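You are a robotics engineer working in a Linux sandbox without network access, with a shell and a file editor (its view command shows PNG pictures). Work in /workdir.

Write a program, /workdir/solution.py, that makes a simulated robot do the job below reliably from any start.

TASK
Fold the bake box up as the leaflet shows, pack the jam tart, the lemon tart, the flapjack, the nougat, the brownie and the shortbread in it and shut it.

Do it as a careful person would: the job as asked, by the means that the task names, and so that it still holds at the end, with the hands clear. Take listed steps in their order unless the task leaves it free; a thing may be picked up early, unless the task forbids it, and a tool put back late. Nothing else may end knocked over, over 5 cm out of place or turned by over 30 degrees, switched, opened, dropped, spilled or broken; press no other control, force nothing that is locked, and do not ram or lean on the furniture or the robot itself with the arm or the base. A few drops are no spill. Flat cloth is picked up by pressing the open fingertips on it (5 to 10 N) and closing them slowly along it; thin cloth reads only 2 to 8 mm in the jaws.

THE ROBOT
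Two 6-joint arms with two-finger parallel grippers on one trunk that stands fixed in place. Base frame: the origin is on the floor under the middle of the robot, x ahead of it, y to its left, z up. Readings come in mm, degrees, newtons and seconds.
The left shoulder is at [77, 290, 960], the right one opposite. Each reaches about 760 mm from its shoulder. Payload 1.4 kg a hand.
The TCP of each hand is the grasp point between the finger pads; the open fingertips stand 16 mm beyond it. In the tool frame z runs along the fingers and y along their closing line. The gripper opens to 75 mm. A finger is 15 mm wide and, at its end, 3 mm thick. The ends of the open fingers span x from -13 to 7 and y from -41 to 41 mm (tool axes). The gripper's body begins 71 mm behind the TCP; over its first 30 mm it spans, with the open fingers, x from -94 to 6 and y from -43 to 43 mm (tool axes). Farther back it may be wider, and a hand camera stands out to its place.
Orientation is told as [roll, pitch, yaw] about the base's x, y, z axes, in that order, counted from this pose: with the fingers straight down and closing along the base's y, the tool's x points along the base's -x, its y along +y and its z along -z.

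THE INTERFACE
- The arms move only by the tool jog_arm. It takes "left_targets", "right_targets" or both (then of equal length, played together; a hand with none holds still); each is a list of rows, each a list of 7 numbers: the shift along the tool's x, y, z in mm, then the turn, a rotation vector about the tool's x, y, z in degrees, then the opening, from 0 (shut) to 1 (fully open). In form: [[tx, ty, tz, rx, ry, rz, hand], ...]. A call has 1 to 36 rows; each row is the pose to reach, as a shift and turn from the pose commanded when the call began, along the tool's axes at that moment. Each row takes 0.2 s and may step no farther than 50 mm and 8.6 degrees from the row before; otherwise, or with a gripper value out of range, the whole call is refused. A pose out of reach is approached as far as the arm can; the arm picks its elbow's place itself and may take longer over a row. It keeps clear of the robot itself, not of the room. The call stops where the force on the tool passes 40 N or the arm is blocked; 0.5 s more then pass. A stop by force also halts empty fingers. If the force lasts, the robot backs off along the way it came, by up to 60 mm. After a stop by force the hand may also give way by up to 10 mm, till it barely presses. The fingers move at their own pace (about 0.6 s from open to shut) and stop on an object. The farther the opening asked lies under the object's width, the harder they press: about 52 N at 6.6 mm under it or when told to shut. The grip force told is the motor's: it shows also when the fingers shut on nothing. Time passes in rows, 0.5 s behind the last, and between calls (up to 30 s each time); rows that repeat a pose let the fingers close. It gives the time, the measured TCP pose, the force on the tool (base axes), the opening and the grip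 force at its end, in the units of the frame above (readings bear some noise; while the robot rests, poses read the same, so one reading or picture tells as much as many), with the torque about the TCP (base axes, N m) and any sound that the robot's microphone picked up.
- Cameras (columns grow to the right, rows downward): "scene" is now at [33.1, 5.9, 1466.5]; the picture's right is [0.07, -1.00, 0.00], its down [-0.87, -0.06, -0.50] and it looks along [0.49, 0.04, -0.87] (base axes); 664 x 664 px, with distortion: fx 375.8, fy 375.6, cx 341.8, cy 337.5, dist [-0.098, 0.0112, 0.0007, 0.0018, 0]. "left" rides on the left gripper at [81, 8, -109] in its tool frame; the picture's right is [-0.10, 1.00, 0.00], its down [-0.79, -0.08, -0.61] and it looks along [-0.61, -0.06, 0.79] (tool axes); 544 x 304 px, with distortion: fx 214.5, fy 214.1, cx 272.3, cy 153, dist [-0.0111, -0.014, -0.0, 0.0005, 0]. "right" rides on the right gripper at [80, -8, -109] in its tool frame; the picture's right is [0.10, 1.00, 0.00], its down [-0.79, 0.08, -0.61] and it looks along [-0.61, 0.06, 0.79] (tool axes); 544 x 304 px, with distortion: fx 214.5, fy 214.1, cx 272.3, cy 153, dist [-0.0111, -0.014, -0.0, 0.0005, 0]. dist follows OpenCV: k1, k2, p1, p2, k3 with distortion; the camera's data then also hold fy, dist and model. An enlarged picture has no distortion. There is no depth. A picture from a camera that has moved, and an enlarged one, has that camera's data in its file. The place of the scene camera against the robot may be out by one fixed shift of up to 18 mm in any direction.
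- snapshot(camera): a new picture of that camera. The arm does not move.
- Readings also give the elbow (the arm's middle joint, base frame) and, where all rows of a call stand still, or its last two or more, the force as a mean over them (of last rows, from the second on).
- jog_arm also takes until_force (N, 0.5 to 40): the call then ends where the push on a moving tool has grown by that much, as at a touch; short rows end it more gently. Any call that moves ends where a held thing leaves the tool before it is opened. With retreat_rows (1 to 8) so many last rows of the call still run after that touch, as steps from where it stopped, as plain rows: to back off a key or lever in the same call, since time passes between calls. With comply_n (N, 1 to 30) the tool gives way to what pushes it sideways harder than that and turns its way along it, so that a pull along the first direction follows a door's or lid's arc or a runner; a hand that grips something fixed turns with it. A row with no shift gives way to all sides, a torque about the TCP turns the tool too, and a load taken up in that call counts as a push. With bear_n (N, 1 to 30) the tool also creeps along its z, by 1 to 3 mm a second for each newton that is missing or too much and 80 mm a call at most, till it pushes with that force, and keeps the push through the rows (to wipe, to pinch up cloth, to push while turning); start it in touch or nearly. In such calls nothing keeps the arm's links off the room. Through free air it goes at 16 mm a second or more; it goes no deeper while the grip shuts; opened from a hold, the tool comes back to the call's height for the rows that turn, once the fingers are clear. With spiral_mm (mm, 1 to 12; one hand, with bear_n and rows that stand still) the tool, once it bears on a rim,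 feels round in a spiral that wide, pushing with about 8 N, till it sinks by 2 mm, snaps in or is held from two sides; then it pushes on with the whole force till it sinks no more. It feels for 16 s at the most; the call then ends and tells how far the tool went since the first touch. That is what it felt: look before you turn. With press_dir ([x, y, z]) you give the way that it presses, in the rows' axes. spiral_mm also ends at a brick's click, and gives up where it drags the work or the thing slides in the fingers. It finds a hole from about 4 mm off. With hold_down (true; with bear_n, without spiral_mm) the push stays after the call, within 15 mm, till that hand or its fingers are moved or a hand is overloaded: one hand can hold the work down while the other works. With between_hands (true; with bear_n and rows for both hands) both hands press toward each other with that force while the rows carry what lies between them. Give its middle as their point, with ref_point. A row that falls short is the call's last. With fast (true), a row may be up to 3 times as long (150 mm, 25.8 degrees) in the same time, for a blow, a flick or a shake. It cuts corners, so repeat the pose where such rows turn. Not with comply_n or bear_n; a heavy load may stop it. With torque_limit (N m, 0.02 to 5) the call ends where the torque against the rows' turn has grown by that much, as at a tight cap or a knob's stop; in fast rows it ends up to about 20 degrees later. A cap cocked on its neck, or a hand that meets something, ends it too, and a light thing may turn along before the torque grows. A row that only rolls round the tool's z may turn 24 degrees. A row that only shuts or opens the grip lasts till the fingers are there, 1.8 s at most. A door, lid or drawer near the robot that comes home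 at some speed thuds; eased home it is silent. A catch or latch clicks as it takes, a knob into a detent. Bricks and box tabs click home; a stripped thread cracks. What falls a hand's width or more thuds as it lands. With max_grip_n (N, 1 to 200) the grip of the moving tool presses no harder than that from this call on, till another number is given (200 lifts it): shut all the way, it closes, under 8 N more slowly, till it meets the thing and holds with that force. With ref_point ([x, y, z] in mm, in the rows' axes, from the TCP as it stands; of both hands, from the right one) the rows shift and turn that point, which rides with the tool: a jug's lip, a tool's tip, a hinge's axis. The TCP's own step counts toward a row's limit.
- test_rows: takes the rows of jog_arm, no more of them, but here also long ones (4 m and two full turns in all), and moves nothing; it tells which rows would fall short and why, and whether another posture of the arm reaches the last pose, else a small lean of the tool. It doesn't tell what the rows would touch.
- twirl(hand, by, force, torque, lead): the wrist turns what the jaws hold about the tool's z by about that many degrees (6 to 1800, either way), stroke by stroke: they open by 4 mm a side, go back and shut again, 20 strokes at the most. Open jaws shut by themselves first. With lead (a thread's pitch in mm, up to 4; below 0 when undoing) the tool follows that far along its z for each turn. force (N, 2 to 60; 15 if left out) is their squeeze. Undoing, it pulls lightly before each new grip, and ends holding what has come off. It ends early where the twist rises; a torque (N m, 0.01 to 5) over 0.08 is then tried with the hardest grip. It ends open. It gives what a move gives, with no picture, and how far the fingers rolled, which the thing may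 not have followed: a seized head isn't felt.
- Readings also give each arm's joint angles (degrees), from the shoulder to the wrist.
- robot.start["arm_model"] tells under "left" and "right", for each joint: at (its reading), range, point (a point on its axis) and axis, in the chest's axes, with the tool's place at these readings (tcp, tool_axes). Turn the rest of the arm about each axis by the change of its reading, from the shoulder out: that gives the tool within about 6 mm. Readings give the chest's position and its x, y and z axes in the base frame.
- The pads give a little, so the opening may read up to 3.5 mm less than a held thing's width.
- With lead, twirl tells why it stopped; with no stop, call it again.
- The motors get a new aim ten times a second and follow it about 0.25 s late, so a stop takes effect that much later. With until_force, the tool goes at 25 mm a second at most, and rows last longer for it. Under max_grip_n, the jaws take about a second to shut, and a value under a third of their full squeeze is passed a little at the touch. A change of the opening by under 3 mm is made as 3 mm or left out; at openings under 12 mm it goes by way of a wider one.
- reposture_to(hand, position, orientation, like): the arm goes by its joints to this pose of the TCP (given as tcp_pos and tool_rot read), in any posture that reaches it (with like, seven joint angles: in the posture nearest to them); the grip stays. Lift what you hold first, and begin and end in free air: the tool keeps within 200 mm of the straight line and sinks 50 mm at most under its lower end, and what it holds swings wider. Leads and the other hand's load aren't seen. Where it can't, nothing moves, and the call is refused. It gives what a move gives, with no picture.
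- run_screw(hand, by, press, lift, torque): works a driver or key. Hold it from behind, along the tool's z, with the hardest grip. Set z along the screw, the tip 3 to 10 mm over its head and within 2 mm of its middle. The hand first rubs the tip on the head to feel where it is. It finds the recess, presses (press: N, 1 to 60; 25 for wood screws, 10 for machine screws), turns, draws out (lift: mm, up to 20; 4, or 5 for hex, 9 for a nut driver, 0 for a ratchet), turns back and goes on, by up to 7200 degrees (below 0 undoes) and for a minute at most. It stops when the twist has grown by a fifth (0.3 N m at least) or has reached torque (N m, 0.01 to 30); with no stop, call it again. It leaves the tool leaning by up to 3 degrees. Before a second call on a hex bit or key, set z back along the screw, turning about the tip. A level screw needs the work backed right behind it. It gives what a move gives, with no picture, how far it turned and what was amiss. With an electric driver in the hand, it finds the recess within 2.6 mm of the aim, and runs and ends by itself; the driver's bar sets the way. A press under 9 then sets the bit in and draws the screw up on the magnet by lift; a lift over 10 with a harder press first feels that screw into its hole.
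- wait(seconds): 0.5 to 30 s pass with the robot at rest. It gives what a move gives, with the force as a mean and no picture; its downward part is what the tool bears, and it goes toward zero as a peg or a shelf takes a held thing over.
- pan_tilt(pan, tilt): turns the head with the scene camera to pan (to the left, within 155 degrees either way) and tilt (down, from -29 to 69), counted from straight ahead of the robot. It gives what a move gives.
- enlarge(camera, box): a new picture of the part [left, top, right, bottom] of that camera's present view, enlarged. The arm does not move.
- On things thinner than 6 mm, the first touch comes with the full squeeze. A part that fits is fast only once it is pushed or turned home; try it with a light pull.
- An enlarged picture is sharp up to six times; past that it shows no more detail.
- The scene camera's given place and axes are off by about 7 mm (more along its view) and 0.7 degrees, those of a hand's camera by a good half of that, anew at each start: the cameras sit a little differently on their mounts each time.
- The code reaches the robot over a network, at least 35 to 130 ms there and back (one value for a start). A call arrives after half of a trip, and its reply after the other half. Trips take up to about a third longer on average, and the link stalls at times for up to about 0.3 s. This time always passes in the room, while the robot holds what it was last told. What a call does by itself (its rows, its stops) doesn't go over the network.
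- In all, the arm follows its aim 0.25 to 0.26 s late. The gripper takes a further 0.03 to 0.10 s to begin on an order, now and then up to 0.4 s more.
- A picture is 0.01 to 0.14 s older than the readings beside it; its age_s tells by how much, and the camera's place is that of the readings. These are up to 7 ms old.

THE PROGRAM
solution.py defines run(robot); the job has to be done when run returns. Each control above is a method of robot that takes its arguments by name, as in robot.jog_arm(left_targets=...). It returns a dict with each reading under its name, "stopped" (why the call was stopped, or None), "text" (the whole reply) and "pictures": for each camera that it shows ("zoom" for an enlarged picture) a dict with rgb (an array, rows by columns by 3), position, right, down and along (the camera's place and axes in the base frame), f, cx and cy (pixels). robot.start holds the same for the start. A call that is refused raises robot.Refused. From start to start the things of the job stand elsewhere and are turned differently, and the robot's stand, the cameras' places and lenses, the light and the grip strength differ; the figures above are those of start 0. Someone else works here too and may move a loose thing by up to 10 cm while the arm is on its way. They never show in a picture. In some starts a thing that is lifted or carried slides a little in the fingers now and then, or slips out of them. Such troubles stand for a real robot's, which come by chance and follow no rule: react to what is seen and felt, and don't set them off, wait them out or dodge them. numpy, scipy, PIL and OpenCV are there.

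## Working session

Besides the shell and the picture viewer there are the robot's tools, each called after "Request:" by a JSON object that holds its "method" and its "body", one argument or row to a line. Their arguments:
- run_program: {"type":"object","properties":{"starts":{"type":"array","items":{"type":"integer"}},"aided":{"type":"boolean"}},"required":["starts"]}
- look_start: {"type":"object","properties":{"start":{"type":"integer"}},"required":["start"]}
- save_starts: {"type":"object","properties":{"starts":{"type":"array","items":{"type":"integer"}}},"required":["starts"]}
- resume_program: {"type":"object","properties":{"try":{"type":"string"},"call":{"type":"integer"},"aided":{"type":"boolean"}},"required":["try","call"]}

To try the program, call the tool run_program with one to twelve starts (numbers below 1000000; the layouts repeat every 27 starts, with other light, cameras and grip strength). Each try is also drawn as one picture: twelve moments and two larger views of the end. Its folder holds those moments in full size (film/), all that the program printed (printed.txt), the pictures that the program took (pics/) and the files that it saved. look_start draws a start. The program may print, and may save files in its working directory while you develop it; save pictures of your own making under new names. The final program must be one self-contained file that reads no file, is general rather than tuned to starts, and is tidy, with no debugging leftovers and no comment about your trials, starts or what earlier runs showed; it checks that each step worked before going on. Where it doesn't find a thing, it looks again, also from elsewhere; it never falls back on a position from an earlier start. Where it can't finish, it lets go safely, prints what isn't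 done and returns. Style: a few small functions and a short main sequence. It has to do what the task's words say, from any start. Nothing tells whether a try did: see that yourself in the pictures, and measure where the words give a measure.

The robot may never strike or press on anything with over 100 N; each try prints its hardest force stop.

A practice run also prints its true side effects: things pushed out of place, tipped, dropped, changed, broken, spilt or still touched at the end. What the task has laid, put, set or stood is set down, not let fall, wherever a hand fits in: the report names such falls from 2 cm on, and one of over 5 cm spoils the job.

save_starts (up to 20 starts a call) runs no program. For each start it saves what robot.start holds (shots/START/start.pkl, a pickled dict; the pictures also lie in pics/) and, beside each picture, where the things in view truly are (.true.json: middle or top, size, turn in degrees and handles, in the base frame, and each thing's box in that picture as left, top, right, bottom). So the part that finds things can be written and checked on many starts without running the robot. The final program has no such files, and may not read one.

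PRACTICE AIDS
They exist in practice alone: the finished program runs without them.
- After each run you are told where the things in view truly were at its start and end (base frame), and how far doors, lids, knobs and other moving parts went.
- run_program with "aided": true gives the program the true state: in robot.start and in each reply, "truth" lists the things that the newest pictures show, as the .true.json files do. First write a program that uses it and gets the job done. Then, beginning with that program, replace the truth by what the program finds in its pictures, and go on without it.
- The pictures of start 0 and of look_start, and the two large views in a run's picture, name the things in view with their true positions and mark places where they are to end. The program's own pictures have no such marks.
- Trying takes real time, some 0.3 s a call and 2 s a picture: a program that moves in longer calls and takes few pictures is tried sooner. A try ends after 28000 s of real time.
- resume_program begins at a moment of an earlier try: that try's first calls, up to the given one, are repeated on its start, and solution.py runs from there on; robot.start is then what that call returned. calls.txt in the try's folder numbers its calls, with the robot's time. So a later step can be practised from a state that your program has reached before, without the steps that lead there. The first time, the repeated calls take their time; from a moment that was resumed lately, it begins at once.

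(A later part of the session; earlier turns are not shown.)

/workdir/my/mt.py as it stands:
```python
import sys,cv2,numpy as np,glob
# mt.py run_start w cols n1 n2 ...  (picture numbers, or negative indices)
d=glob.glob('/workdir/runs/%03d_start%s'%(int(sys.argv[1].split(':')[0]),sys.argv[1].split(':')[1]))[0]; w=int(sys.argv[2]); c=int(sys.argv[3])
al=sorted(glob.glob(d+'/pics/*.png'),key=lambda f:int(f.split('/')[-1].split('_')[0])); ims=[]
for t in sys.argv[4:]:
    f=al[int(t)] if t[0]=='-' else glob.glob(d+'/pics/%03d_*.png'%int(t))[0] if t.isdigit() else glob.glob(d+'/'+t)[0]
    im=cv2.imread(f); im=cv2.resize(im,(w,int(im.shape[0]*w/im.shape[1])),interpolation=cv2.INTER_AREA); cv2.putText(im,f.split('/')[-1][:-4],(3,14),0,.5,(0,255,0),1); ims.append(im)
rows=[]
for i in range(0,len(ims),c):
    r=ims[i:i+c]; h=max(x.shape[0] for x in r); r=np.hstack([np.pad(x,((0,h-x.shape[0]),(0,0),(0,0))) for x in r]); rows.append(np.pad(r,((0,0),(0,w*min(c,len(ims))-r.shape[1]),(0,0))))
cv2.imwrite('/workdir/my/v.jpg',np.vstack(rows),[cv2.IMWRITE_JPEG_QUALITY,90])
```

Request:
{"method": "run_program", "body": {
  "starts": [243,244,245,246,247,248,249,250,251,252,253,266]
}}

```text
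start 243: the program ran to its end; ended at 1791 s after 763 calls; force stops 0; side effects: none; picture: runs/087_start243/film.png
truly, at the start (base frame, mm): bake box middle [484.0, 207.0, 741.0], turned -30.0 degrees; jam tart middle [346.0, -189.0, 752.0], turned -56.0 degrees; bake box inside top [485.0, 208.0, 743.0], turned -30.0 degrees; lemon tart middle [382.0, -256.0, 752.0], turned -68.0 degrees; flapjack middle [412.0, -153.0, 753.0], turned -57.0 degrees; nougat middle [448.0, -220.0, 754.0], turned -64.0 degrees; brownie middle [478.0, -117.0, 754.0], turned -53.0 degrees; shortbread middle [514.0, -184.0, 752.0], turned -66.0 degrees; baking tray middle [430.0, -187.0, 744.0], turned -61.0 degrees; bake box left front ear middle [333.0, 176.0, 741.0], turned to -0.0 degrees (shut 90.0, open 0.0); bake box inner wall middle [406.0, 74.0, 741.0], turned to 0.0 degrees (shut 90.0, open 0.0); bake box wall top middle [420.0, 97.0, 741.0], turned to -0.0 degrees (shut 90.0, open 0.0); bake box front wall middle [433.0, 120.0, 741.0], turned to -0.0 degrees (shut 90.0, open 0.0); bake box left side middle [384.0, 265.0, 741.0], turned to 0.0 degrees (shut 90.0, open 0.0); bake box right front ear middle [531.0, 60.0, 741.0], turned to -0.0 degrees (shut 90.0, open 0.0); bake box right side middle [583.0, 149.0, 741.0], turned to 0.0 degrees (shut 90.0, open 0.0)
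truly, at the end (base frame, mm): bake box middle [385.0, 135.0, 741.0], turned 3.0 degrees; jam tart middle [332.0, 162.0, 751.0], turned 157.0 degrees; bake box inside top [385.0, 136.0, 743.0], turned 3.0 degrees; lemon tart middle [439.0, 169.0, 751.0], turned -49.0 degrees; flapjack middle [332.0, 106.0, 752.0], turned 92.0 degrees; nougat middle [384.0, 168.0, 753.0], turned -1.0 degrees; brownie middle [438.0, 112.0, 753.0], turned -87.0 degrees; shortbread middle [388.0, 101.0, 751.0], turned 5.0 degrees; bake box left back ear middle [316.0, 204.0, 765.0], turned to 89.6 degrees (shut 90.0, open 0.0); bake box back wall middle [381.0, 212.0, 765.0], turned to 87.5 degrees (shut 90.0, open 0.0); baking tray middle [430.0, -187.0, 744.0], turned -61.0 degrees; bake box right back ear middle [446.0, 212.0, 765.0], turned to 89.4 degrees (shut 90.0, open 0.0); bake box left lid wing middle [298.0, 135.0, 767.0], turned to 91.1 degrees (shut 90.0, open 0.0); bake box lid middle [384.0, 142.0, 785.0], turned to 95.1 degrees (shut 90.0, open 0.0); bake box left side middle [293.0, 130.0, 765.0], turned to 90.2 degrees (shut 90.0, open 0.0)
truly, parts that move: bake box left front ear turns from 90 (shut) to 0 (open) degrees: -0 at the start, -31.9 to 123.4 on the way, 89.6 at the end; bake box inner wall turns from 90 (shut) to 0 (open) degrees: 0 at the start, -7.8 to 107.4 on the way, 98.9 at the end; bake box wall top turns from 90 (shut) to 0 (open) degrees: -0 at the start, -0.1 to 98.6 on the way, 80.1 at the end; bake box front wall turns from 90 (shut) to 0 (open) degrees: -0 at the start, -0.1 to 90.5 on the way, 89.5 at the end; bake box left side turns from 90 (shut) to 0 (open) degrees: 0 at the start, 0 to 149.6 on the way, 90.2 at the end; bake box right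 front ear turns from 90 (shut) to 0 (open) degrees: -0 at the start, -73.5 to 141.8 on the way, 89.6 at the end; bake box right side turns from 90 (shut) to 0 (open) degrees: 0 at the start, 0 to 161.9 on the way, 89.5 at the end; bake box left back ear turns from 90 (shut) to 0 (open) degrees: 0 at the start, -32.4 to 151.8 on the way, 89.6 at the end

start 244: the program ran to its end; ended at 1726 s after 759 calls; force stops 2, the hardest at 40 N; side effects: none; picture: runs/087_start244/film.png
truly, at the start (base frame, mm): bake box middle [486.0, 248.0, 741.0], turned -9.0 degrees; jam tart middle [431.0, -115.0, 752.0], turned -65.0 degrees; bake box inside top [486.0, 250.0, 743.0], turned -9.0 degrees; lemon tart middle [457.0, -186.0, 752.0], turned -77.0 degrees; flapjack middle [501.0, -89.0, 753.0], turned -66.0 degrees; nougat middle [528.0, -160.0, 754.0], turned -73.0 degrees; brownie middle [571.0, -63.0, 754.0], turned -62.0 degrees; shortbread middle [598.0, -134.0, 752.0], turned -75.0 degrees; bake box left front ear middle [356.0, 166.0, 741.0], turned to -0.0 degrees (shut 90.0, open 0.0); bake box inner wall middle [461.0, 97.0, 741.0], turned to 0.0 degrees (shut 90.0, open 0.0); bake box wall top middle [465.0, 123.0, 741.0], turned to -0.0 degrees (shut 90.0, open 0.0); bake box left side middle [372.0, 267.0, 741.0], turned to 0.0 degrees (shut 90.0, open 0.0); bake box front wall middle [470.0, 149.0, 741.0], turned to -0.0 degrees (shut 90.0, open 0.0); bake box left back ear middle [388.0, 365.0, 741.0], turned to 0.0 degrees (shut 90.0, open 0.0); bake box right front ear middle [583.0, 129.0, 741.0], turned to -0.0 degrees (shut 90.0, open 0.0); bake box back wall middle [502.0, 347.0, 741.0], turned to -0.0 degrees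 (shut 90.0, open 0.0)
truly, at the end (base frame, mm): bake box middle [381.0, 90.0, 741.0], turned -1.0 degrees; jam tart middle [332.0, 120.0, 751.0], turned 127.0 degrees; bake box inside top [381.0, 92.0, 743.0], turned -1.0 degrees; lemon tart middle [438.0, 123.0, 751.0], turned -62.0 degrees; flapjack middle [331.0, 64.0, 752.0], turned 88.0 degrees; nougat middle [384.0, 122.0, 753.0], turned -2.0 degrees; brownie middle [430.0, 66.0, 753.0], turned -87.0 degrees; shortbread middle [384.0, 74.0, 751.0], turned -1.0 degrees; bake box left back ear middle [318.0, 165.0, 765.0], turned to 89.4 degrees (shut 90.0, open 0.0); bake box back wall middle [383.0, 168.0, 765.0], turned to 87.5 degrees (shut 90.0, open 0.0)
truly, parts that move: bake box left front ear turns from 90 (shut) to 0 (open) degrees: -0 at the start, -47.9 to 149.2 on the way, 89.6 at the end; bake box inner wall turns from 90 (shut) to 0 (open) degrees: 0 at the start, -0.1 to 108.6 on the way, 98.9 at the end; bake box wall top turns from 90 (shut) to 0 (open) degrees: -0 at the start, -0.1 to 98.5 on the way, 80.1 at the end; bake box left side turns from 90 (shut) to 0 (open) degrees: 0 at the start, 0 to 154.3 on the way, 90 at the end; bake box front wall turns from 90 (shut) to 0 (open) degrees: -0 at the start, -0.1 to 90.5 on the way, 89.5 at the end; bake box left back ear turns from 90 (shut) to 0 (open) degrees: 0 at the start, -48.3 to 151.4 on the way, 89.4 at the end; bake box right front ear turns from 90 (shut) to 0 (open) degrees: -0 at the start, -72.8 to 141 on the way, 89.6 at the end; bake box back wall turns from 90 (shut) to 0 (open) degrees: -0 at the start, -0.8 to 90.5 on the way, 87.5 at the end

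start 245: the program ran to its end; ended at 1686 s after 729 calls; force stops 0; side effects: none; picture: runs/087_start245/film.png
truly, at the start (base frame, mm): bake box middle [393.0, 192.0, 741.0], turned 7.0 degrees; jam tart middle [399.0, -97.0, 752.0], turned -138.0 degrees; bake box inside top [392.0, 194.0, 743.0], turned 7.0 degrees; lemon tart middle [339.0, -143.0, 752.0], turned -150.0 degrees; flapjack middle [444.0, -157.0, 753.0], turned -139.0 degrees; nougat middle [384.0, -203.0, 754.0], turned -146.0 degrees; brownie middle [489.0, -217.0, 754.0], turned -135.0 degrees; shortbread middle [429.0, -263.0, 752.0], turned -148.0 degrees; bake box left front ear middle [291.0, 77.0, 741.0], turned to -0.0 degrees (shut 90.0, open 0.0); bake box front wall middle [405.0, 92.0, 741.0], turned to -0.0 degrees (shut 90.0, open 0.0); bake box wall top middle [408.0, 66.0, 741.0], turned to -0.0 degrees (shut 90.0, open 0.0); bake box left side middle [278.0, 178.0, 741.0], turned to 0.0 degrees (shut 90.0, open 0.0); bake box inner wall middle [411.0, 40.0, 741.0], turned to 0.0 degrees (shut 90.0, open 0.0); bake box left back ear middle [267.0, 277.0, 741.0], turned to 0.0 degrees (shut 90.0, open 0.0); bake box right front ear middle [519.0, 104.0, 741.0], turned to -0.0 degrees (shut 90.0, open 0.0); bake box back wall middle [381.0, 292.0, 741.0], turned to -0.0 degrees (shut 90.0, open 0.0)
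truly, at the end (base frame, mm): bake box middle [382.0, 103.0, 741.0], turned -2.0 degrees; bake box inside top [382.0, 104.0, 743.0], turned -2.0 degrees; lemon tart middle [436.0, 133.0, 751.0], turned -106.0 degrees; flapjack middle [331.0, 82.0, 752.0], turned -3.0 degrees; nougat middle [386.0, 137.0, 753.0], turned -3.0 degrees; brownie middle [434.0, 74.0, 753.0], turned 178.0 degrees; shortbread middle [385.0, 79.0, 751.0], turned -3.0 degrees; bake box back wall middle [385.0, 180.0, 765.0], turned to 87.5 degrees (shut 90.0, open 0.0); baking tray middle [414.0, -180.0, 744.0], turned -143.0 degrees; bake box left lid wing middle [295.0, 111.0, 767.0], turned to 87.8 degrees (shut 90.0, open 0.0)
truly, parts that move: bake box left front ear turns from 90 (shut) to 0 (open) degrees: -0 at the start, -44.7 to 123.2 on the way, 89.6 at the end; bake box front wall turns from 90 (shut) to 0 (open) degrees: -0 at the start, -0 to 90.5 on the way, 89.5 at the end; bake box wall top turns from 90 (shut) to 0 (open) degrees: -0 at the start, -0.1 to 97.2 on the way, 80 at the end; bake box left side turns from 90 (shut) to 0 (open) degrees: 0 at the start, 0 to 153.3 on the way, 90.1 at the end; bake box inner wall turns from 90 (shut) to 0 (open) degrees: 0 at the start, -0.4 to 104.6 on the way, 99 at the end; bake box left back ear turns from 90 (shut) to 0 (open) degrees: 0 at the start, -45.1 to 147 on the way, 89.4 at the end; bake box right front ear turns from 90 (shut) to 0 (open) degrees: -0 at the start, -56.8 to 135.3 on the way, 89.6 at the end; bake box back wall turns from 90 (shut) to 0 (open) degrees: -0 at the start, -3 to 90.5 on the way, 87.5 at the end

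start 246: the program ran to its end; ended at 1827 s after 779 calls; force stops 0; side effects: none; picture: runs/087_start246/film.png
truly, at the start (base frame, mm): bake box middle [417.0, 239.0, 741.0], turned -98.0 degrees; jam tart middle [296.0, -145.0, 752.0], turned -26.0 degrees; bake box inside top [418.0, 239.0, 743.0], turned -98.0 degrees; lemon tart middle [361.0, -185.0, 752.0], turned -38.0 degrees; flapjack middle [335.0, -81.0, 753.0], turned -27.0 degrees; nougat middle [400.0, -121.0, 754.0], turned -34.0 degrees; brownie middle [374.0, -17.0, 754.0], turned -23.0 degrees; shortbread middle [439.0, -57.0, 752.0], turned -36.0 degrees; bake box right front ear middle [299.0, 139.0, 741.0], turned to -0.0 degrees (shut 90.0, open 0.0); bake box right side middle [401.0, 125.0, 741.0], turned to 0.0 degrees (shut 90.0, open 0.0); bake box front wall middle [317.0, 253.0, 741.0], turned to -0.0 degrees (shut 90.0, open 0.0); bake box wall top middle [291.0, 257.0, 741.0], turned to -0.0 degrees (shut 90.0, open 0.0); bake box inner wall middle [264.0, 260.0, 741.0], turned to 0.0 degrees (shut 90.0, open 0.0); bake box right back ear middle [499.0, 112.0, 741.0], turned to 0.0 degrees (shut 90.0, open 0.0); bake box back wall middle [516.0, 226.0, 741.0], turned to -0.0 degrees (shut 90.0, open 0.0); bake box left front ear middle [331.0, 367.0, 741.0], turned to -0.0 degrees (shut 90.0, open 0.0)
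truly, at the end (base frame, mm): bake box middle [330.0, 141.0, 741.0], turned 1.0 degrees; bake box inside top [330.0, 143.0, 743.0], turned 1.0 degrees; lemon tart middle [381.0, 173.0, 751.0], turned 157.0 degrees; brownie middle [379.0, 116.0, 753.0], turned 8.0 degrees; shortbread middle [334.0, 117.0, 751.0], turned 1.0 degrees; bake box back wall middle [328.0, 219.0, 765.0], turned to 87.6 degrees (shut 90.0, open 0.0); bake box right back ear middle [394.0, 216.0, 765.0], turned to 89.4 degrees (shut 90.0, open 0.0); bake box lid middle [330.0, 148.0, 785.0], turned to 95.0 degrees (shut 90.0, open 0.0); bake box left lid wing middle [244.0, 144.0, 767.0], turned to 92.1 degrees (shut 90.0, open 0.0); baking tray middle [368.0, -100.0, 744.0], turned -31.0 degrees; bake box left side middle [239.0, 139.0, 765.0], turned to 90.4 degrees (shut 90.0, open 0.0)
truly, parts that move: bake box right front ear turns from 90 (shut) to 0 (open) degrees: -0 at the start, -68.6 to 156.4 on the way, 89.6 at the end; bake box right side turns from 90 (shut) to 0 (open) degrees: 0 at the start, 0 to 158.1 on the way, 89.6 at the end; bake box front wall turns from 90 (shut) to 0 (open) degrees: -0 at the start, -0 to 90.6 on the way, 89.5 at the end; bake box wall top turns from 90 (shut) to 0 (open) degrees: -0 at the start, -0.1 to 97.8 on the way, 80.2 at the end; bake box inner wall turns from 90 (shut) to 0 (open) degrees: 0 at the start, -0.6 to 106.5 on the way, 98.8 at the end; bake box right back ear turns from 90 (shut) to 0 (open) degrees: 0 at the start, -68.5 to 146.1 on the way, 89.4 at the end; bake box back wall turns from 90 (shut) to 0 (open) degrees: -0 at the start, -6.6 to 90.6 on the way, 87.6 at the end; bake box left front ear turns from 90 (shut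) to 0 (open) degrees: -0 at the start, -70 to 141.1 on the way, 89.6 at the end

start 247: the program ran to its end; ended at 1899 s after 820 calls; force stops 0; side effects: bake jam tart broken; picture: runs/087_start247/film.png
truly, at the start (base frame, mm): bake box middle [462.0, 114.0, 741.0], turned -40.0 degrees; jam tart middle [435.0, -348.0, 752.0], turned 24.0 degrees; bake box inside top [463.0, 115.0, 743.0], turned -40.0 degrees; lemon tart middle [506.0, -323.0, 752.0], turned 12.0 degrees; flapjack middle [410.0, -277.0, 753.0], turned 23.0 degrees; nougat middle [482.0, -252.0, 754.0], turned 16.0 degrees; brownie middle [385.0, -206.0, 754.0], turned 27.0 degrees; shortbread middle [457.0, -181.0, 752.0], turned 14.0 degrees; bake box left front ear middle [308.0, 109.0, 741.0], turned to -0.0 degrees (shut 90.0, open 0.0); bake box inner wall middle [364.0, -4.0, 741.0], turned to 0.0 degrees (shut 90.0, open 0.0); bake box wall top middle [381.0, 16.0, 741.0], turned to -0.0 degrees (shut 90.0, open 0.0); bake box front wall middle [398.0, 37.0, 741.0], turned to -0.0 degrees (shut 90.0, open 0.0); baking tray middle [446.0, -264.0, 744.0], turned 19.0 degrees; bake box left side middle [373.0, 188.0, 741.0], turned to 0.0 degrees (shut 90.0, open 0.0); bake box right front ear middle [485.0, -38.0, 741.0], turned to -0.0 degrees (shut 90.0, open 0.0); bake box right side middle [550.0, 40.0, 741.0], turned to 0.0 degrees (shut 90.0, open 0.0)
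truly, at the end (base frame, mm): bake box middle [377.0, 71.0, 741.0], turned -4.0 degrees; jam tart middle [327.0, 105.0, 751.0], turned 35.0 degrees; bake box inside top [377.0, 73.0, 743.0], turned -4.0 degrees; lemon tart middle [430.0, 98.0, 751.0], turned 24.0 degrees; flapjack middle [320.0, 51.0, 752.0], turned -94.0 degrees; nougat middle [378.0, 101.0, 753.0], turned 177.0 degrees; brownie middle [423.0, 38.0, 753.0], turned -4.0 degrees; shortbread middle [373.0, 44.0, 751.0], turned 176.0 degrees; baking tray middle [446.0, -264.0, 744.0], turned 19.0 degrees; bake box left back ear middle [317.0, 149.0, 765.0], turned to 89.4 degrees (shut 90.0, open 0.0); bake box back wall middle [382.0, 148.0, 765.0], turned to 87.6 degrees (shut 90.0, open 0.0)
truly, parts that move: bake box left front ear turns from 90 (shut) to 0 (open) degrees: -0 at the start, -45.5 to 155.2 on the way, 89.6 at the end; bake box inner wall turns from 90 (shut) to 0 (open) degrees: 0 at the start, -5.6 to 108.3 on the way, 99.9 at the end; bake box wall top turns from 90 (shut) to 0 (open) degrees: -0 at the start, -1 to 95.8 on the way, 79.1 at the end; bake box front wall turns from 90 (shut) to 0 (open) degrees: -0 at the start, -0.1 to 90.6 on the way, 89.5 at the end; bake box left side turns from 90 (shut) to 0 (open) degrees: 0 at the start, 0 to 153.5 on the way, 89.7 at the end; bake box right front ear turns from 90 (shut) to 0 (open) degrees: -0 at the start, -52.3 to 145.7 on the way, 89.6 at the end; bake box right side turns from 90 (shut) to 0 (open) degrees: 0 at the start, 0 to 155.7 on the way, 89.9 at the end; bake box left back ear turns from 90 (shut) to 0 (open) degrees: 0 at the start, -45.9 to 151.3 on the way, 89.4 at the end

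start 248: the program ran to its end; ended at 2025 s after 864 calls; force stops 0; side effects: none; picture: runs/087_start248/film.png
truly, at the start (base frame, mm): bake box middle [499.0, 241.0, 741.0], turned -39.0 degrees; jam tart middle [486.0, -157.0, 752.0], turned -21.0 degrees; bake box inside top [500.0, 243.0, 743.0], turned -39.0 degrees; lemon tart middle [555.0, -190.0, 752.0], turned -33.0 degrees; flapjack middle [520.0, -89.0, 753.0], turned -22.0 degrees; nougat middle [588.0, -123.0, 754.0], turned -29.0 degrees; brownie middle [553.0, -22.0, 754.0], turned -18.0 degrees; shortbread middle [621.0, -56.0, 752.0], turned -31.0 degrees; bake box inner wall middle [402.0, 122.0, 741.0], turned to 0.0 degrees (shut 90.0, open 0.0); bake box left front ear middle [345.0, 234.0, 741.0], turned to -0.0 degrees (shut 90.0, open 0.0); bake box wall top middle [419.0, 143.0, 741.0], turned to -0.0 degrees (shut 90.0, open 0.0); bake box front wall middle [436.0, 164.0, 741.0], turned to -0.0 degrees (shut 90.0, open 0.0); bake box left side middle [409.0, 314.0, 741.0], turned to 0.0 degrees (shut 90.0, open 0.0); bake box right front ear middle [524.0, 89.0, 741.0], turned to -0.0 degrees (shut 90.0, open 0.0); bake box right side middle [588.0, 169.0, 741.0], turned to 0.0 degrees (shut 90.0, open 0.0); bake box left back ear middle [472.0, 391.0, 741.0], turned to 0.0 degrees (shut 90.0, open 0.0)
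truly, at the end (base frame, mm): bake box middle [372.0, 68.0, 741.0], turned -2.0 degrees; jam tart middle [323.0, 101.0, 751.0], turned -9.0 degrees; bake box inside top [372.0, 69.0, 743.0], turned -2.0 degrees; lemon tart middle [428.0, 98.0, 751.0], turned -22.0 degrees; flapjack middle [321.0, 43.0, 752.0], turned 86.0 degrees; nougat middle [374.0, 101.0, 753.0], turned -2.0 degrees; brownie middle [426.0, 41.0, 753.0], turned -93.0 degrees; shortbread middle [374.0, 48.0, 751.0], turned -2.0 degrees; bake box left back ear middle [310.0, 144.0, 765.0], turned to 89.4 degrees (shut 90.0, open 0.0)
truly, parts that move: bake box inner wall turns from 90 (shut) to 0 (open) degrees: 0 at the start, -10.3 to 104.9 on the way, 99.1 at the end; bake box left front ear turns from 90 (shut) to 0 (open) degrees: -0 at the start, -75.8 to 148.5 on the way, 89.6 at the end; bake box wall top turns from 90 (shut) to 0 (open) degrees: -0 at the start, -0.1 to 98.6 on the way, 79.9 at the end; bake box front wall turns from 90 (shut) to 0 (open) degrees: -0 at the start, -0.1 to 90.6 on the way, 89.5 at the end; bake box left side turns from 90 (shut) to 0 (open) degrees: 0 at the start, 0 to 160.4 on the way, 89.8 at the end; bake box right front ear turns from 90 (shut) to 0 (open) degrees: -0 at the start, -76.4 to 141.2 on the way, 89.6 at the end; bake box right side turns from 90 (shut) to 0 (open) degrees: 0 at the start, 0 to 162.4 on the way, 90.3 at the end; bake box left back ear turns from 90 (shut) to 0 (open) degrees: 0 at the start, -75.8 to 150.6 on the way, 89.4 at the end

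start 249: the program ran to its end; ended at 1764 s after 747 calls; force stops 0; side effects: none; picture: runs/087_start249/film.png
truly, at the start (base frame, mm): bake box middle [559.0, 244.0, 741.0], turned 32.0 degrees; jam tart middle [459.0, -244.0, 752.0], turned -14.0 degrees; bake box inside top [558.0, 246.0, 743.0], turned 32.0 degrees; lemon tart middle [531.0, -269.0, 752.0], turned -26.0 degrees; flapjack middle [484.0, -174.0, 753.0], turned -15.0 degrees; nougat middle [555.0, -199.0, 754.0], turned -22.0 degrees; brownie middle [508.0, -103.0, 754.0], turned -11.0 degrees; shortbread middle [580.0, -128.0, 752.0], turned -24.0 degrees; bake box left side middle [462.0, 183.0, 741.0], turned to 0.0 degrees (shut 90.0, open 0.0); bake box left back ear middle [409.0, 267.0, 741.0], turned to 0.0 degrees (shut 90.0, open 0.0); bake box left front ear middle [517.0, 96.0, 741.0], turned to -0.0 degrees (shut 90.0, open 0.0); bake box left lid wing middle [364.0, 356.0, 741.0], turned to 0.0 degrees (shut 90.0, open 0.0); bake box back wall middle [505.0, 329.0, 741.0], turned to -0.0 degrees (shut 90.0, open 0.0); bake box front wall middle [613.0, 160.0, 741.0], turned to -0.0 degrees (shut 90.0, open 0.0); bake box lid middle [455.0, 409.0, 741.0], turned to 0.0 degrees (shut 90.0, open 0.0); bake box wall top middle [627.0, 137.0, 741.0], turned to -0.0 degrees (shut 90.0, open 0.0)
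truly, at the end (base frame, mm): bake box middle [421.0, 77.0, 741.0], turned 1.0 degrees; jam tart middle [368.0, 107.0, 751.0], turned 2.0 degrees; bake box inside top [421.0, 79.0, 743.0], turned 1.0 degrees; lemon tart middle [476.0, 109.0, 751.0], turned -10.0 degrees; flapjack middle [373.0, 51.0, 752.0], turned -90.0 degrees; nougat middle [422.0, 109.0, 753.0], turned -89.0 degrees; brownie middle [477.0, 53.0, 753.0], turned -88.0 degrees; shortbread middle [425.0, 54.0, 751.0], turned 1.0 degrees; bake box left back ear middle [354.0, 149.0, 765.0], turned to 89.4 degrees (shut 90.0, open 0.0); baking tray middle [520.0, -186.0, 744.0], turned -19.0 degrees; bake box back wall middle [419.0, 155.0, 765.0], turned to 87.5 degrees (shut 90.0, open 0.0)
truly, parts that move: bake box left side turns from 90 (shut) to 0 (open) degrees: 0 at the start, 0 to 155.9 on the way, 90.1 at the end; bake box left back ear turns from 90 (shut) to 0 (open) degrees: 0 at the start, -53.6 to 156.5 on the way, 89.4 at the end; bake box left front ear turns from 90 (shut) to 0 (open) degrees: -0 at the start, -53.2 to 130.1 on the way, 89.6 at the end; bake box left lid wing turns from 90 (shut) to 0 (open) degrees: 0 at the start, 0 to 157.5 on the way, 92.3 at the end; bake box back wall turns from 90 (shut) to 0 (open) degrees: -0 at the start, -4.8 to 90.6 on the way, 87.5 at the end; bake box front wall turns from 90 (shut) to 0 (open) degrees: -0 at the start, -0 to 90.8 on the way, 89.5 at the end; bake box lid turns from 90 (shut) to 0 (open) degrees: 0 at the start, -0.4 to 95.1 on the way, 95.1 at the end; bake box wall top turns from 90 (shut) to 0 (open) degrees: -0 at the start, -1.2 to 97 on the way, 79.7 at the end

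start 250: the program ran to its end; ended at 2270 s after 958 calls; force stops 0; side effects: none; picture: runs/087_start250/film.png
truly, at the start (base frame, mm): bake box middle [506.0, 220.0, 741.0], turned 11.0 degrees; jam tart middle [516.0, -231.0, 752.0], turned -14.0 degrees; bake box inside top [505.0, 221.0, 743.0], turned 11.0 degrees; lemon tart middle [588.0, -256.0, 752.0], turned -26.0 degrees; flapjack middle [541.0, -160.0, 753.0], turned -15.0 degrees; nougat middle [613.0, -186.0, 754.0], turned -22.0 degrees; brownie middle [566.0, -90.0, 754.0], turned -11.0 degrees; shortbread middle [638.0, -115.0, 752.0], turned -24.0 degrees; bake box left front ear middle [413.0, 97.0, 741.0], turned to -0.0 degrees (shut 90.0, open 0.0); bake box left side middle [393.0, 197.0, 741.0], turned to 0.0 degrees (shut 90.0, open 0.0); bake box left back ear middle [374.0, 295.0, 741.0], turned to 0.0 degrees (shut 90.0, open 0.0); bake box front wall middle [525.0, 121.0, 741.0], turned to -0.0 degrees (shut 90.0, open 0.0); bake box wall top middle [530.0, 95.0, 741.0], turned to -0.0 degrees (shut 90.0, open 0.0); bake box inner wall middle [535.0, 69.0, 741.0], turned to 0.0 degrees (shut 90.0, open 0.0); bake box back wall middle [486.0, 318.0, 741.0], turned to -0.0 degrees (shut 90.0, open 0.0); bake box left lid wing middle [365.0, 394.0, 741.0], turned to 0.0 degrees (shut 90.0, open 0.0)
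truly, at the end (base frame, mm): bake box middle [363.0, 99.0, 741.0], turned -2.0 degrees; jam tart middle [314.0, 130.0, 751.0], turned -1.0 degrees; bake box inside top [363.0, 100.0, 743.0], turned -2.0 degrees; lemon tart middle [421.0, 126.0, 751.0], turned -14.0 degrees; flapjack middle [309.0, 74.0, 752.0], turned 88.0 degrees; nougat middle [365.0, 135.0, 753.0], turned -2.0 degrees; brownie middle [413.0, 71.0, 753.0], turned 2.0 degrees; shortbread middle [364.0, 85.0, 751.0], turned 88.0 degrees; bake box left back ear middle [300.0, 174.0, 765.0], turned to 89.4 degrees (shut 90.0, open 0.0); bake box back wall middle [365.0, 176.0, 765.0], turned to 87.5 degrees (shut 90.0, open 0.0)
truly, parts that move: bake box left front ear turns from 90 (shut) to 0 (open) degrees: -0 at the start, -43.6 to 149.4 on the way, 89.6 at the end; bake box left side turns from 90 (shut) to 0 (open) degrees: 0 at the start, 0 to 152.9 on the way, 90.2 at the end; bake box left back ear turns from 90 (shut) to 0 (open) degrees: 0 at the start, -44.1 to 147.7 on the way, 89.4 at the end; bake box front wall turns from 90 (shut) to 0 (open) degrees: -0 at the start, -6.3 to 90.6 on the way, 89.5 at the end; bake box wall top turns from 90 (shut) to 0 (open) degrees: -0 at the start, -0.1 to 98.4 on the way, 80.2 at the end; bake box inner wall turns from 90 (shut) to 0 (open) degrees: 0 at the start, 0 to 104.3 on the way, 98.8 at the end; bake box back wall turns from 90 (shut) to 0 (open) degrees: -0 at the start, -5.2 to 90.6 on the way, 87.5 at the end; bake box left lid wing turns from 90 (shut) to 0 (open) degrees: 0 at the start, 0 to 153.3 on the way, 89.9 at the end

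start 251: the program ran to its end; ended at 1727 s after 743 calls; force stops 0; side effects: none; picture: runs/087_start251/film.png
truly, at the start (base frame, mm): bake box middle [478.0, 137.0, 741.0], turned -43.0 degrees; jam tart middle [523.0, -313.0, 752.0], turned 38.0 degrees; bake box inside top [479.0, 139.0, 743.0], turned -43.0 degrees; lemon tart middle [587.0, -271.0, 752.0], turned 26.0 degrees; flapjack middle [483.0, -250.0, 753.0], turned 37.0 degrees; nougat middle [547.0, -208.0, 754.0], turned 30.0 degrees; brownie middle [442.0, -187.0, 754.0], turned 41.0 degrees; shortbread middle [506.0, -145.0, 752.0], turned 28.0 degrees; bake box inner wall middle [373.0, 25.0, 741.0], turned to 0.0 degrees (shut 90.0, open 0.0); bake box left front ear middle [324.0, 141.0, 741.0], turned to -0.0 degrees (shut 90.0, open 0.0); bake box wall top middle [391.0, 44.0, 741.0], turned to -0.0 degrees (shut 90.0, open 0.0); bake box front wall middle [409.0, 64.0, 741.0], turned to -0.0 degrees (shut 90.0, open 0.0); bake box left side middle [393.0, 216.0, 741.0], turned to 0.0 degrees (shut 90.0, open 0.0); bake box right front ear middle [492.0, -16.0, 741.0], turned to -0.0 degrees (shut 90.0, open 0.0); bake box right side middle [562.0, 59.0, 741.0], turned to 0.0 degrees (shut 90.0, open 0.0); bake box left back ear middle [461.0, 289.0, 741.0], turned to 0.0 degrees (shut 90.0, open 0.0)
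truly, at the end (base frame, mm): bake box middle [361.0, 139.0, 741.0], turned 4.0 degrees; jam tart middle [303.0, 167.0, 751.0], turned -125.0 degrees; bake box inside top [361.0, 140.0, 743.0], turned 4.0 degrees; lemon tart middle [411.0, 172.0, 751.0], turned 44.0 degrees; flapjack middle [311.0, 111.0, 752.0], turned -87.0 degrees; nougat middle [360.0, 171.0, 753.0], turned -176.0 degrees; brownie middle [417.0, 117.0, 753.0], turned 3.0 degrees; shortbread middle [365.0, 116.0, 751.0], turned -177.0 degrees; bake box left back ear middle [292.0, 208.0, 765.0], turned to 89.4 degrees (shut 90.0, open 0.0); bake box back wall middle [357.0, 216.0, 765.0], turned to 87.5 degrees (shut 90.0, open 0.0); baking tray middle [515.0, -229.0, 744.0], turned 33.0 degrees; bake box right back ear middle [422.0, 216.0, 765.0], turned to 89.4 degrees (shut 90.0, open 0.0); bake box lid middle [361.0, 146.0, 785.0], turned to 95.2 degrees (shut 90.0, open 0.0); bake box left lid wing middle [274.0, 138.0, 767.0], turned to 87.8 degrees (shut 90.0, open 0.0); bake box left side middle [270.0, 133.0, 765.0], turned to 90.1 degrees (shut 90.0, open 0.0)
truly, parts that move: bake box inner wall turns from 90 (shut) to 0 (open) degrees: 0 at the start, -0.6 to 105.3 on the way, 98.9 at the end; bake box left front ear turns from 90 (shut) to 0 (open) degrees: -0 at the start, -34.5 to 123.9 on the way, 89.6 at the end; bake box wall top turns from 90 (shut) to 0 (open) degrees: -0 at the start, -0.2 to 97.6 on the way, 80.1 at the end; bake box front wall turns from 90 (shut) to 0 (open) degrees: -0 at the start, -0 to 90.5 on the way, 89.5 at the end; bake box left side turns from 90 (shut) to 0 (open) degrees: 0 at the start, 0 to 150.3 on the way, 90.1 at the end; bake box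 right front ear turns from 90 (shut) to 0 (open) degrees: -0 at the start, -76.5 to 126 on the way, 89.6 at the end; bake box right side turns from 90 (shut) to 0 (open) degrees: 0 at the start, 0 to 162.4 on the way, 90.1 at the end; bake box left back ear turns from 90 (shut) to 0 (open) degrees: 0 at the start, -35 to 152.1 on the way, 89.4 at the end

start 252: the program ran to its end; ended at 1750 s after 794 calls; force stops 1, the hardest at 40 N; side effects: none; picture: runs/087_start252/film.png
truly, at the start (base frame, mm): bake box middle [374.0, 188.0, 741.0], turned -71.0 degrees; jam tart middle [424.0, -38.0, 752.0], turned -85.0 degrees; bake box inside top [376.0, 189.0, 743.0], turned -71.0 degrees; lemon tart middle [424.0, -114.0, 752.0], turned -97.0 degrees; flapjack middle [499.0, -38.0, 753.0], turned -86.0 degrees; nougat middle [499.0, -114.0, 754.0], turned -93.0 degrees; brownie middle [574.0, -37.0, 754.0], turned -82.0 degrees; shortbread middle [574.0, -113.0, 752.0], turned -95.0 degrees; bake box front wall middle [279.0, 156.0, 741.0], turned to -0.0 degrees (shut 90.0, open 0.0); bake box wall top middle [254.0, 147.0, 741.0], turned to -0.0 degrees (shut 90.0, open 0.0); bake box inner wall middle [229.0, 139.0, 741.0], turned to -0.0 degrees (shut 90.0, open 0.0); bake box right front ear middle [314.0, 46.0, 741.0], turned to -0.0 degrees (shut 90.0, open 0.0); bake box right side middle [411.0, 79.0, 741.0], turned to 0.0 degrees (shut 90.0, open 0.0); bake box left front ear middle [240.0, 264.0, 741.0], turned to -0.0 degrees (shut 90.0, open 0.0); bake box left side middle [337.0, 297.0, 741.0], turned to 0.0 degrees (shut 90.0, open 0.0); bake box back wall middle [469.0, 220.0, 741.0], turned to -0.0 degrees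 (shut 90.0, open 0.0)
truly, at the end (base frame, mm): bake box middle [377.0, 166.0, 741.0], turned 8.0 degrees; bake box inside top [376.0, 168.0, 743.0], turned 8.0 degrees; lemon tart middle [426.0, 209.0, 751.0], turned -44.0 degrees; flapjack middle [328.0, 138.0, 752.0], turned 7.0 degrees; nougat middle [373.0, 203.0, 753.0], turned 9.0 degrees; brownie middle [434.0, 148.0, 753.0], turned -72.0 degrees; bake box back wall middle [365.0, 243.0, 765.0], turned to 88.4 degrees (shut 90.0, open 0.0); bake box right back ear middle [430.0, 248.0, 765.0], turned to 90.2 degrees (shut 90.0, open 0.0); bake box lid middle [376.0, 173.0, 785.0], turned to 94.2 degrees (shut 90.0, open 0.0); bake box left lid wing middle [290.0, 158.0, 767.0], turned to 90.5 degrees (shut 90.0, open 0.0); bake box left side middle [286.0, 153.0, 765.0], turned to 89.6 degrees (shut 90.0, open 0.0)
truly, parts that move: bake box front wall turns from 90 (shut) to 0 (open) degrees: -0 at the start, -0.1 to 90.5 on the way, 89.5 at the end; bake box wall top turns from 90 (shut) to 0 (open) degrees: -0 at the start, -0 to 98.6 on the way, 80.1 at the end; bake box inner wall turns from 90 (shut) to 0 (open) degrees: -0 at the start, -0.3 to 103.2 on the way, 98.9 at the end; bake box right front ear turns from 90 (shut) to 0 (open) degrees: -0 at the start, -78.6 to 132.4 on the way, 89.6 at the end; bake box right side turns from 90 (shut) to 0 (open) degrees: 0 at the start, 0 to 162.4 on the way, 89.7 at the end; bake box left front ear turns from 90 (shut) to 0 (open) degrees: -0 at the start, -25.4 to 124.1 on the way, 89.6 at the end; bake box left side turns from 90 (shut) to 0 (open) degrees: 0 at the start, 0 to 145.2 on the way, 89.6 at the end; bake box back wall turns from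 90 (shut) to 0 (open) degrees: -0 at the start, -4.1 to 90.6 on the way, 88.4 at the end

start 253: the program ran to its end; ended at 84 s after 59 calls; force stops 0; side effects: none; picture: runs/087_start253/film.png
truly, at the start (base frame, mm): bake box middle [517.0, 205.0, 741.0], turned -11.0 degrees; jam tart middle [504.0, -238.0, 752.0], turned 111.0 degrees; bake box inside top [518.0, 207.0, 743.0], turned -11.0 degrees; lemon tart middle [482.0, -165.0, 752.0], turned 99.0 degrees; flapjack middle [432.0, -259.0, 753.0], turned 110.0 degrees; nougat middle [410.0, -187.0, 754.0], turned 103.0 degrees; brownie middle [360.0, -281.0, 754.0], turned 114.0 degrees; shortbread middle [338.0, -208.0, 752.0], turned 101.0 degrees; bake box left front ear middle [385.0, 126.0, 741.0], turned to -0.0 degrees (shut 90.0, open 0.0); bake box inner wall middle [489.0, 54.0, 741.0], turned to 0.0 degrees (shut 90.0, open 0.0); bake box wall top middle [494.0, 80.0, 741.0], turned to -0.0 degrees (shut 90.0, open 0.0); bake box left side middle [404.0, 227.0, 741.0], turned to 0.0 degrees (shut 90.0, open 0.0); bake box front wall middle [499.0, 107.0, 741.0], turned to -0.0 degrees (shut 90.0, open 0.0); baking tray middle [421.0, -223.0, 744.0], turned 106.0 degrees; bake box left back ear middle [423.0, 325.0, 741.0], turned to 0.0 degrees (shut 90.0, open 0.0); bake box right front ear middle [611.0, 84.0, 741.0], turned to -0.0 degrees (shut 90.0, open 0.0)
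truly, at the end (base frame, mm): bake box middle [517.0, 205.0, 741.0], turned -11.0 degrees; jam tart middle [504.0, -238.0, 752.0], turned 111.0 degrees; bake box inside top [518.0, 207.0, 743.0], turned -11.0 degrees; lemon tart middle [482.0, -165.0, 752.0], turned 99.0 degrees; flapjack middle [432.0, -259.0, 753.0], turned 110.0 degrees; nougat middle [410.0, -187.0, 754.0], turned 103.0 degrees; brownie middle [360.0, -281.0, 754.0], turned 114.0 degrees; shortbread middle [338.0, -208.0, 752.0], turned 101.0 degrees; bake box left lid wing middle [451.0, 420.0, 741.0], turned to 0.0 degrees (shut 90.0, open 0.0); bake box left back ear middle [423.0, 325.0, 741.0], turned to 0.0 degrees (shut 90.0, open 0.0); baking tray middle [421.0, -223.0, 744.0], turned 106.0 degrees; bake box left side middle [404.0, 227.0, 741.0], turned to 0.0 degrees (shut 90.0, open 0.0); bake box lid middle [553.0, 397.0, 741.0], turned to 0.0 degrees (shut 90.0, open 0.0); bake box lid flap middle [570.0, 486.0, 741.0], turned to 0.0 degrees (shut 90.0, open 0.0); bake box back wall middle [536.0, 304.0, 741.0], turned to -0.0 degrees (shut 90.0, open 0.0)
truly, parts that move: bake box left front ear turns from 90 (shut) to 0 (open) degrees: -0 at the start, -0 to -0 on the way, -0 at the end; bake box inner wall turns from 90 (shut) to 0 (open) degrees: 0 at the start, 0 to 0 on the way, 0 at the end; bake box wall top turns from 90 (shut) to 0 (open) degrees: -0 at the start, -0 to -0 on the way, -0 at the end; bake box left side turns from 90 (shut) to 0 (open) degrees: 0 at the start, 0 to 0 on the way, 0 at the end; bake box front wall turns from 90 (shut) to 0 (open) degrees: -0 at the start, -0 to -0 on the way, -0 at the end; bake box left back ear turns from 90 (shut) to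 0 (open) degrees: 0 at the start, 0 to 0 on the way, 0 at the end; bake box right front ear turns from 90 (shut) to 0 (open) degrees: -0 at the start, -0 to -0 on the way, -0 at the end; bake box left lid wing turns from 90 (shut) to 0 (open) degrees: 0 at the start, 0 to 0 on the way, 0 at the end
Not done from this step on: get ready (the blank is not to be seen)

start 266: the program ran to its end; ended at 1905 s after 844 calls; force stops 0; side effects: none; picture: runs/087_start266/film.png
truly, at the start (base frame, mm): bake box middle [453.0, 111.0, 741.0], turned 4.0 degrees; jam tart middle [549.0, -159.0, 752.0], turned -133.0 degrees; bake box inside top [453.0, 113.0, 743.0], turned 4.0 degrees; lemon tart middle [493.0, -211.0, 752.0], turned -145.0 degrees; flapjack middle [599.0, -215.0, 753.0], turned -134.0 degrees; nougat middle [543.0, -266.0, 754.0], turned -141.0 degrees; brownie middle [650.0, -270.0, 754.0], turned -130.0 degrees; shortbread middle [594.0, -321.0, 752.0], turned -143.0 degrees; bake box left front ear middle [346.0, 0.0, 741.0], turned to -0.0 degrees (shut 90.0, open 0.0); bake box left side middle [338.0, 102.0, 741.0], turned to 0.0 degrees (shut 90.0, open 0.0); bake box left back ear middle [331.0, 202.0, 741.0], turned to 0.0 degrees (shut 90.0, open 0.0); bake box front wall middle [461.0, 11.0, 741.0], turned to -0.0 degrees (shut 90.0, open 0.0); bake box wall top middle [463.0, -16.0, 741.0], turned to -0.0 degrees (shut 90.0, open 0.0); bake box inner wall middle [465.0, -42.0, 741.0], turned to 0.0 degrees (shut 90.0, open 0.0); bake box back wall middle [445.0, 211.0, 741.0], turned to -0.0 degrees (shut 90.0, open 0.0); baking tray middle [571.0, -240.0, 744.0], turned -138.0 degrees
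truly, at the end (base frame, mm): bake box middle [410.0, 76.0, 741.0], turned 3.0 degrees; jam tart middle [355.0, 102.0, 751.0], turned -114.0 degrees; bake box inside top [410.0, 78.0, 743.0], turned 3.0 degrees; lemon tart middle [466.0, 109.0, 751.0], turned -125.0 degrees; flapjack middle [357.0, 46.0, 752.0], turned -87.0 degrees; nougat middle [410.0, 107.0, 753.0], turned -86.0 degrees; brownie middle [466.0, 52.0, 753.0], turned -87.0 degrees; shortbread middle [412.0, 54.0, 751.0], turned 3.0 degrees; bake box left back ear middle [341.0, 146.0, 765.0], turned to 89.4 degrees (shut 90.0, open 0.0); bake box back wall middle [406.0, 154.0, 765.0], turned to 87.5 degrees (shut 90.0, open 0.0)
truly, parts that move: bake box left front ear turns from 90 (shut) to 0 (open) degrees: -0 at the start, -74.2 to 146 on the way, 89.6 at the end; bake box left side turns from 90 (shut) to 0 (open) degrees: 0 at the start, 0 to 161.9 on the way, 90.1 at the end; bake box left back ear turns from 90 (shut) to 0 (open) degrees: 0 at the start, -74.4 to 158.2 on the way, 89.4 at the end; bake box front wall turns from 90 (shut) to 0 (open) degrees: -0 at the start, -0.1 to 90.6 on the way, 89.5 at the end; bake box wall top turns from 90 (shut) to 0 (open) degrees: -0 at the start, -0.4 to 97.2 on the way, 80.3 at the end; bake box inner wall turns from 90 (shut) to 0 (open) degrees: 0 at the start, -1.4 to 107.7 on the way, 99.1 at the end; bake box back wall turns from 90 (shut) to 0 (open) degrees: -0 at the start, -8.3 to 90.6 on the way, 87.5 at the end; bake box lid flap turns from 90 (shut) to 0 (open) degrees: 0 at the start, 0 to 108.5 on the way, 84 at the end
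```

```bash
cd /workdir; ls runs/087_start253/pics | head -8; python3 my/mt.py 87:253 664 2 1 2 3 4; ls runs/087_start247; head -5 runs/087_start247/calls.txt
```

```text
000_left.json
000_left.png
000_right.json
000_right.png
000_scene.json
000_scene.png
009_scene.json
009_scene.png
calls.txt
film
film.png
pics
printed.txt
solution.py
1 5.0 s jog_arm
2 5.8 s reposture_to
3 8.5 s jog_arm
4 9.3 s reposture_to
5 10.5 s pan_tiltTraceback (most recent call last):
  File "/workdir/my/mt.py", line 6, in <module>
    f=al[int(t)] if t[0]=='-' else glob.glob(d+'/pics/%03d_*.png'%int(t))[0] if t.isdigit() else glob.glob(d+'/'+t)[0]
                                   ~~~~~~~~~~~~~~~~~~~~~~~~~~~~~~~~~~~~~~^^^
IndexError: list index out of range
```

View /workdir/my/v.jpg

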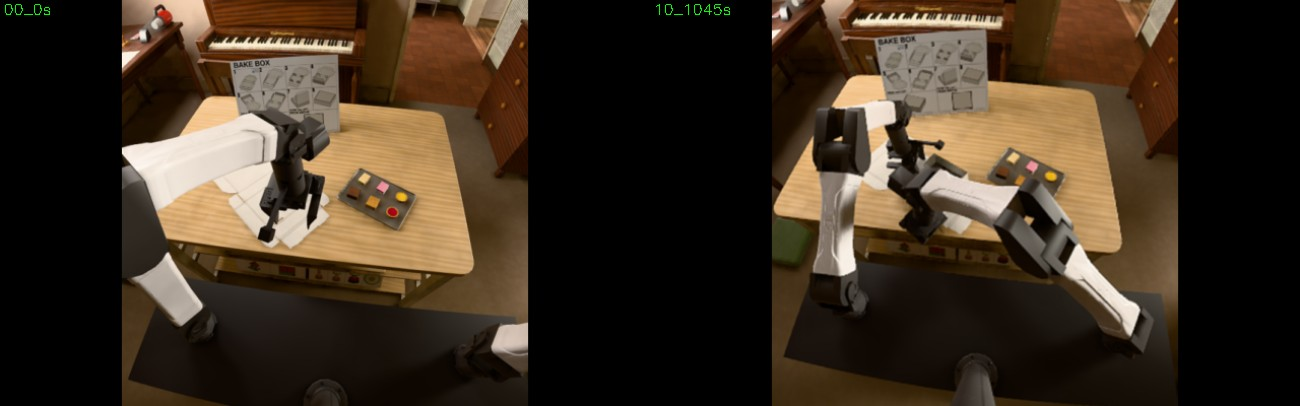

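```bash
cd /workdir; ls runs/087_start253/pics/*.png | head -8; python3 my/mt.py 87:253 664 2 pics/009_scene.png pics/000_scene.png; cat runs/087_start253/pics/009_scene.json
```

```text
runs/087_start253/pics/000_left.png
runs/087_start253/pics/000_right.png
runs/087_start253/pics/000_scene.png
runs/087_start253/pics/009_scene.png
runs/087_start253/pics/012_scene.png
runs/087_start253/pics/015_scene.png
runs/087_start253/pics/021_scene.png
runs/087_start253/pics/024_scene.png
{"position": [30.3, 7.9, 1464.3], "right": [0.1032, -0.9947, 0.0], "down": [-0.8774, -0.0911, -0.471], "along": [0.4685, 0.0486, -0.8821], "f": 345.4, "cx": 341.8, "cy": 337.5, "fy": 345.2, "dist": [-0.098, 0.0112, 0.0007, 0.0018, 0], "model": "radial", "age_s": 0.054}
```

View /workdir/my/v.jpg

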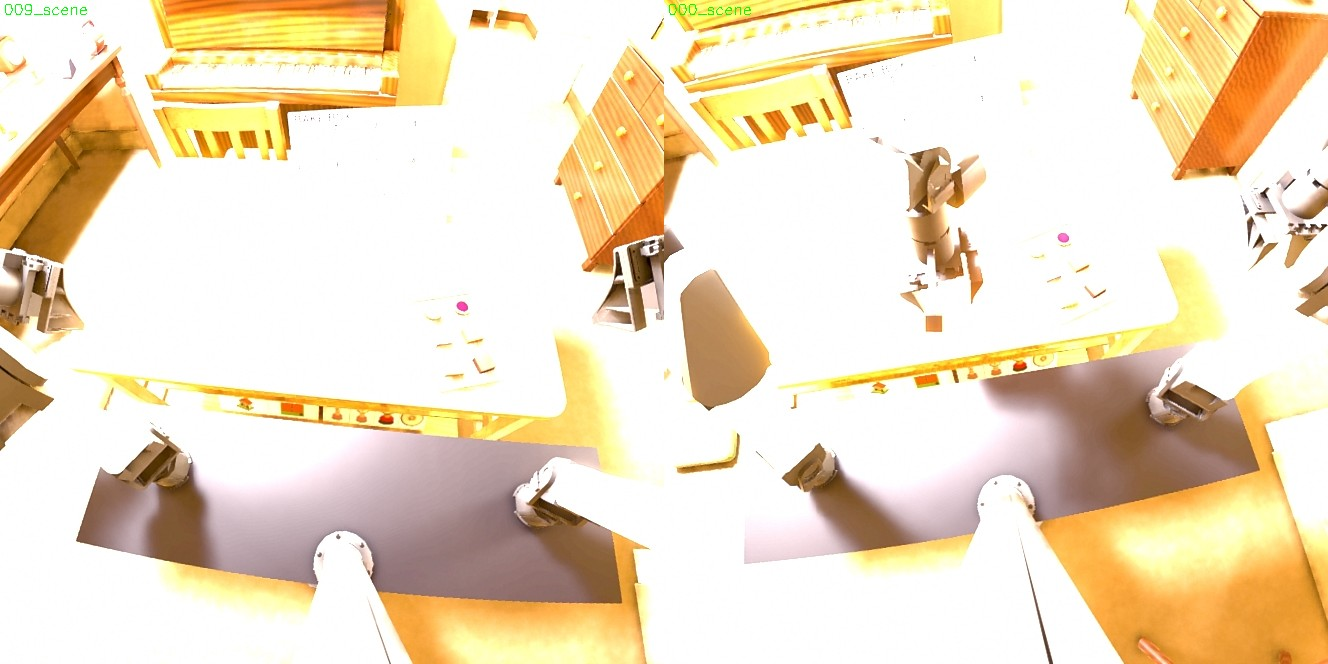

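```bash
cd /workdir; ls runs/087_start253/film; python3 my/mt.py 87:253 500 3 pics/000_left.png pics/000_right.png -1 'film/00*' 'film/11*' pics/015_scene.png; python3 - <<'E'
import glob,cv2,numpy as np
seen={}
for f in sorted(glob.glob('/workdir/runs/*/pics/000_scene.png')+glob.glob('/workdir/shots/*/pics/000_scene.png')):
    s=int(f.split('/')[3].split('start')[-1])
    if s in seen: continue
    seen[s]=[round(float((cv2.imread(f.replace('scene',c)).min(2)>250).mean()),2) if glob.glob(f.replace('scene',c)) else -1 for c in('scene','left','right')]+[int(cv2.imread(f).mean())]
print(len(seen)); print(sorted(seen.items(),key=lambda kv:-max(kv[1][:3]))[:8]); print(sorted(v[3] for v in seen.values()))
E
```

```text
00_0s.png
01_11s.png
02_16s.png
03_26s.png
04_31s.png
05_40s.png
06_46s.png
07_55s.png
08_61s.png
09_70s.png
10_75s.png
11_84s.png
123
[(253, [0.55, 0.0, 0.0, 220]), (86, [0.01, 0.13, 0.0, 94]), (37, [0.0, 0.0, 0.12, 65]), (179, [0.0, 0.11, 0.0, 105]), (127, [0.0, 0.0, 0.1, 88]), (29, [0.0, 0.0, 0.09, 97]), (2, [0.01, 0.08, 0.0, 97]), (104, [0.06, 0.02, 0.0, 104])]
[53, 57, 64, 65, 68, 69, 69, 70, 70, 71, 71, 72, 73, 73, 73, 73, 73, 74, 74, 74, 74, 75, 75, 75, 75, 76, 76, 76, 76, 76, 76, 77, 77, 77, 78, 78, 78, 79, 79, 79, 79, 79, 79, 79, 80, 80, 80, 80, 80, 81, 81, 82, 82, 82, 82, 82, 82, 83, 83, 83, 83, 83, 83, 83, 84, 84, 84, 85, 85, 85, 85, 85, 86, 86, 86, 87, 87, 87, 88, 88, 89, 90, 90, 90, 90, 91, 91, 91, 92, 92, 93, 93, 93, 93, 93, 94, 94, 95, 95, 95, 95, 96, 96, 96, 96, 96, 97, 97, 97, 97, 98, 98, 98, 98, 98, 99, 99, 100, 100, 102, 104, 105, 220]
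```

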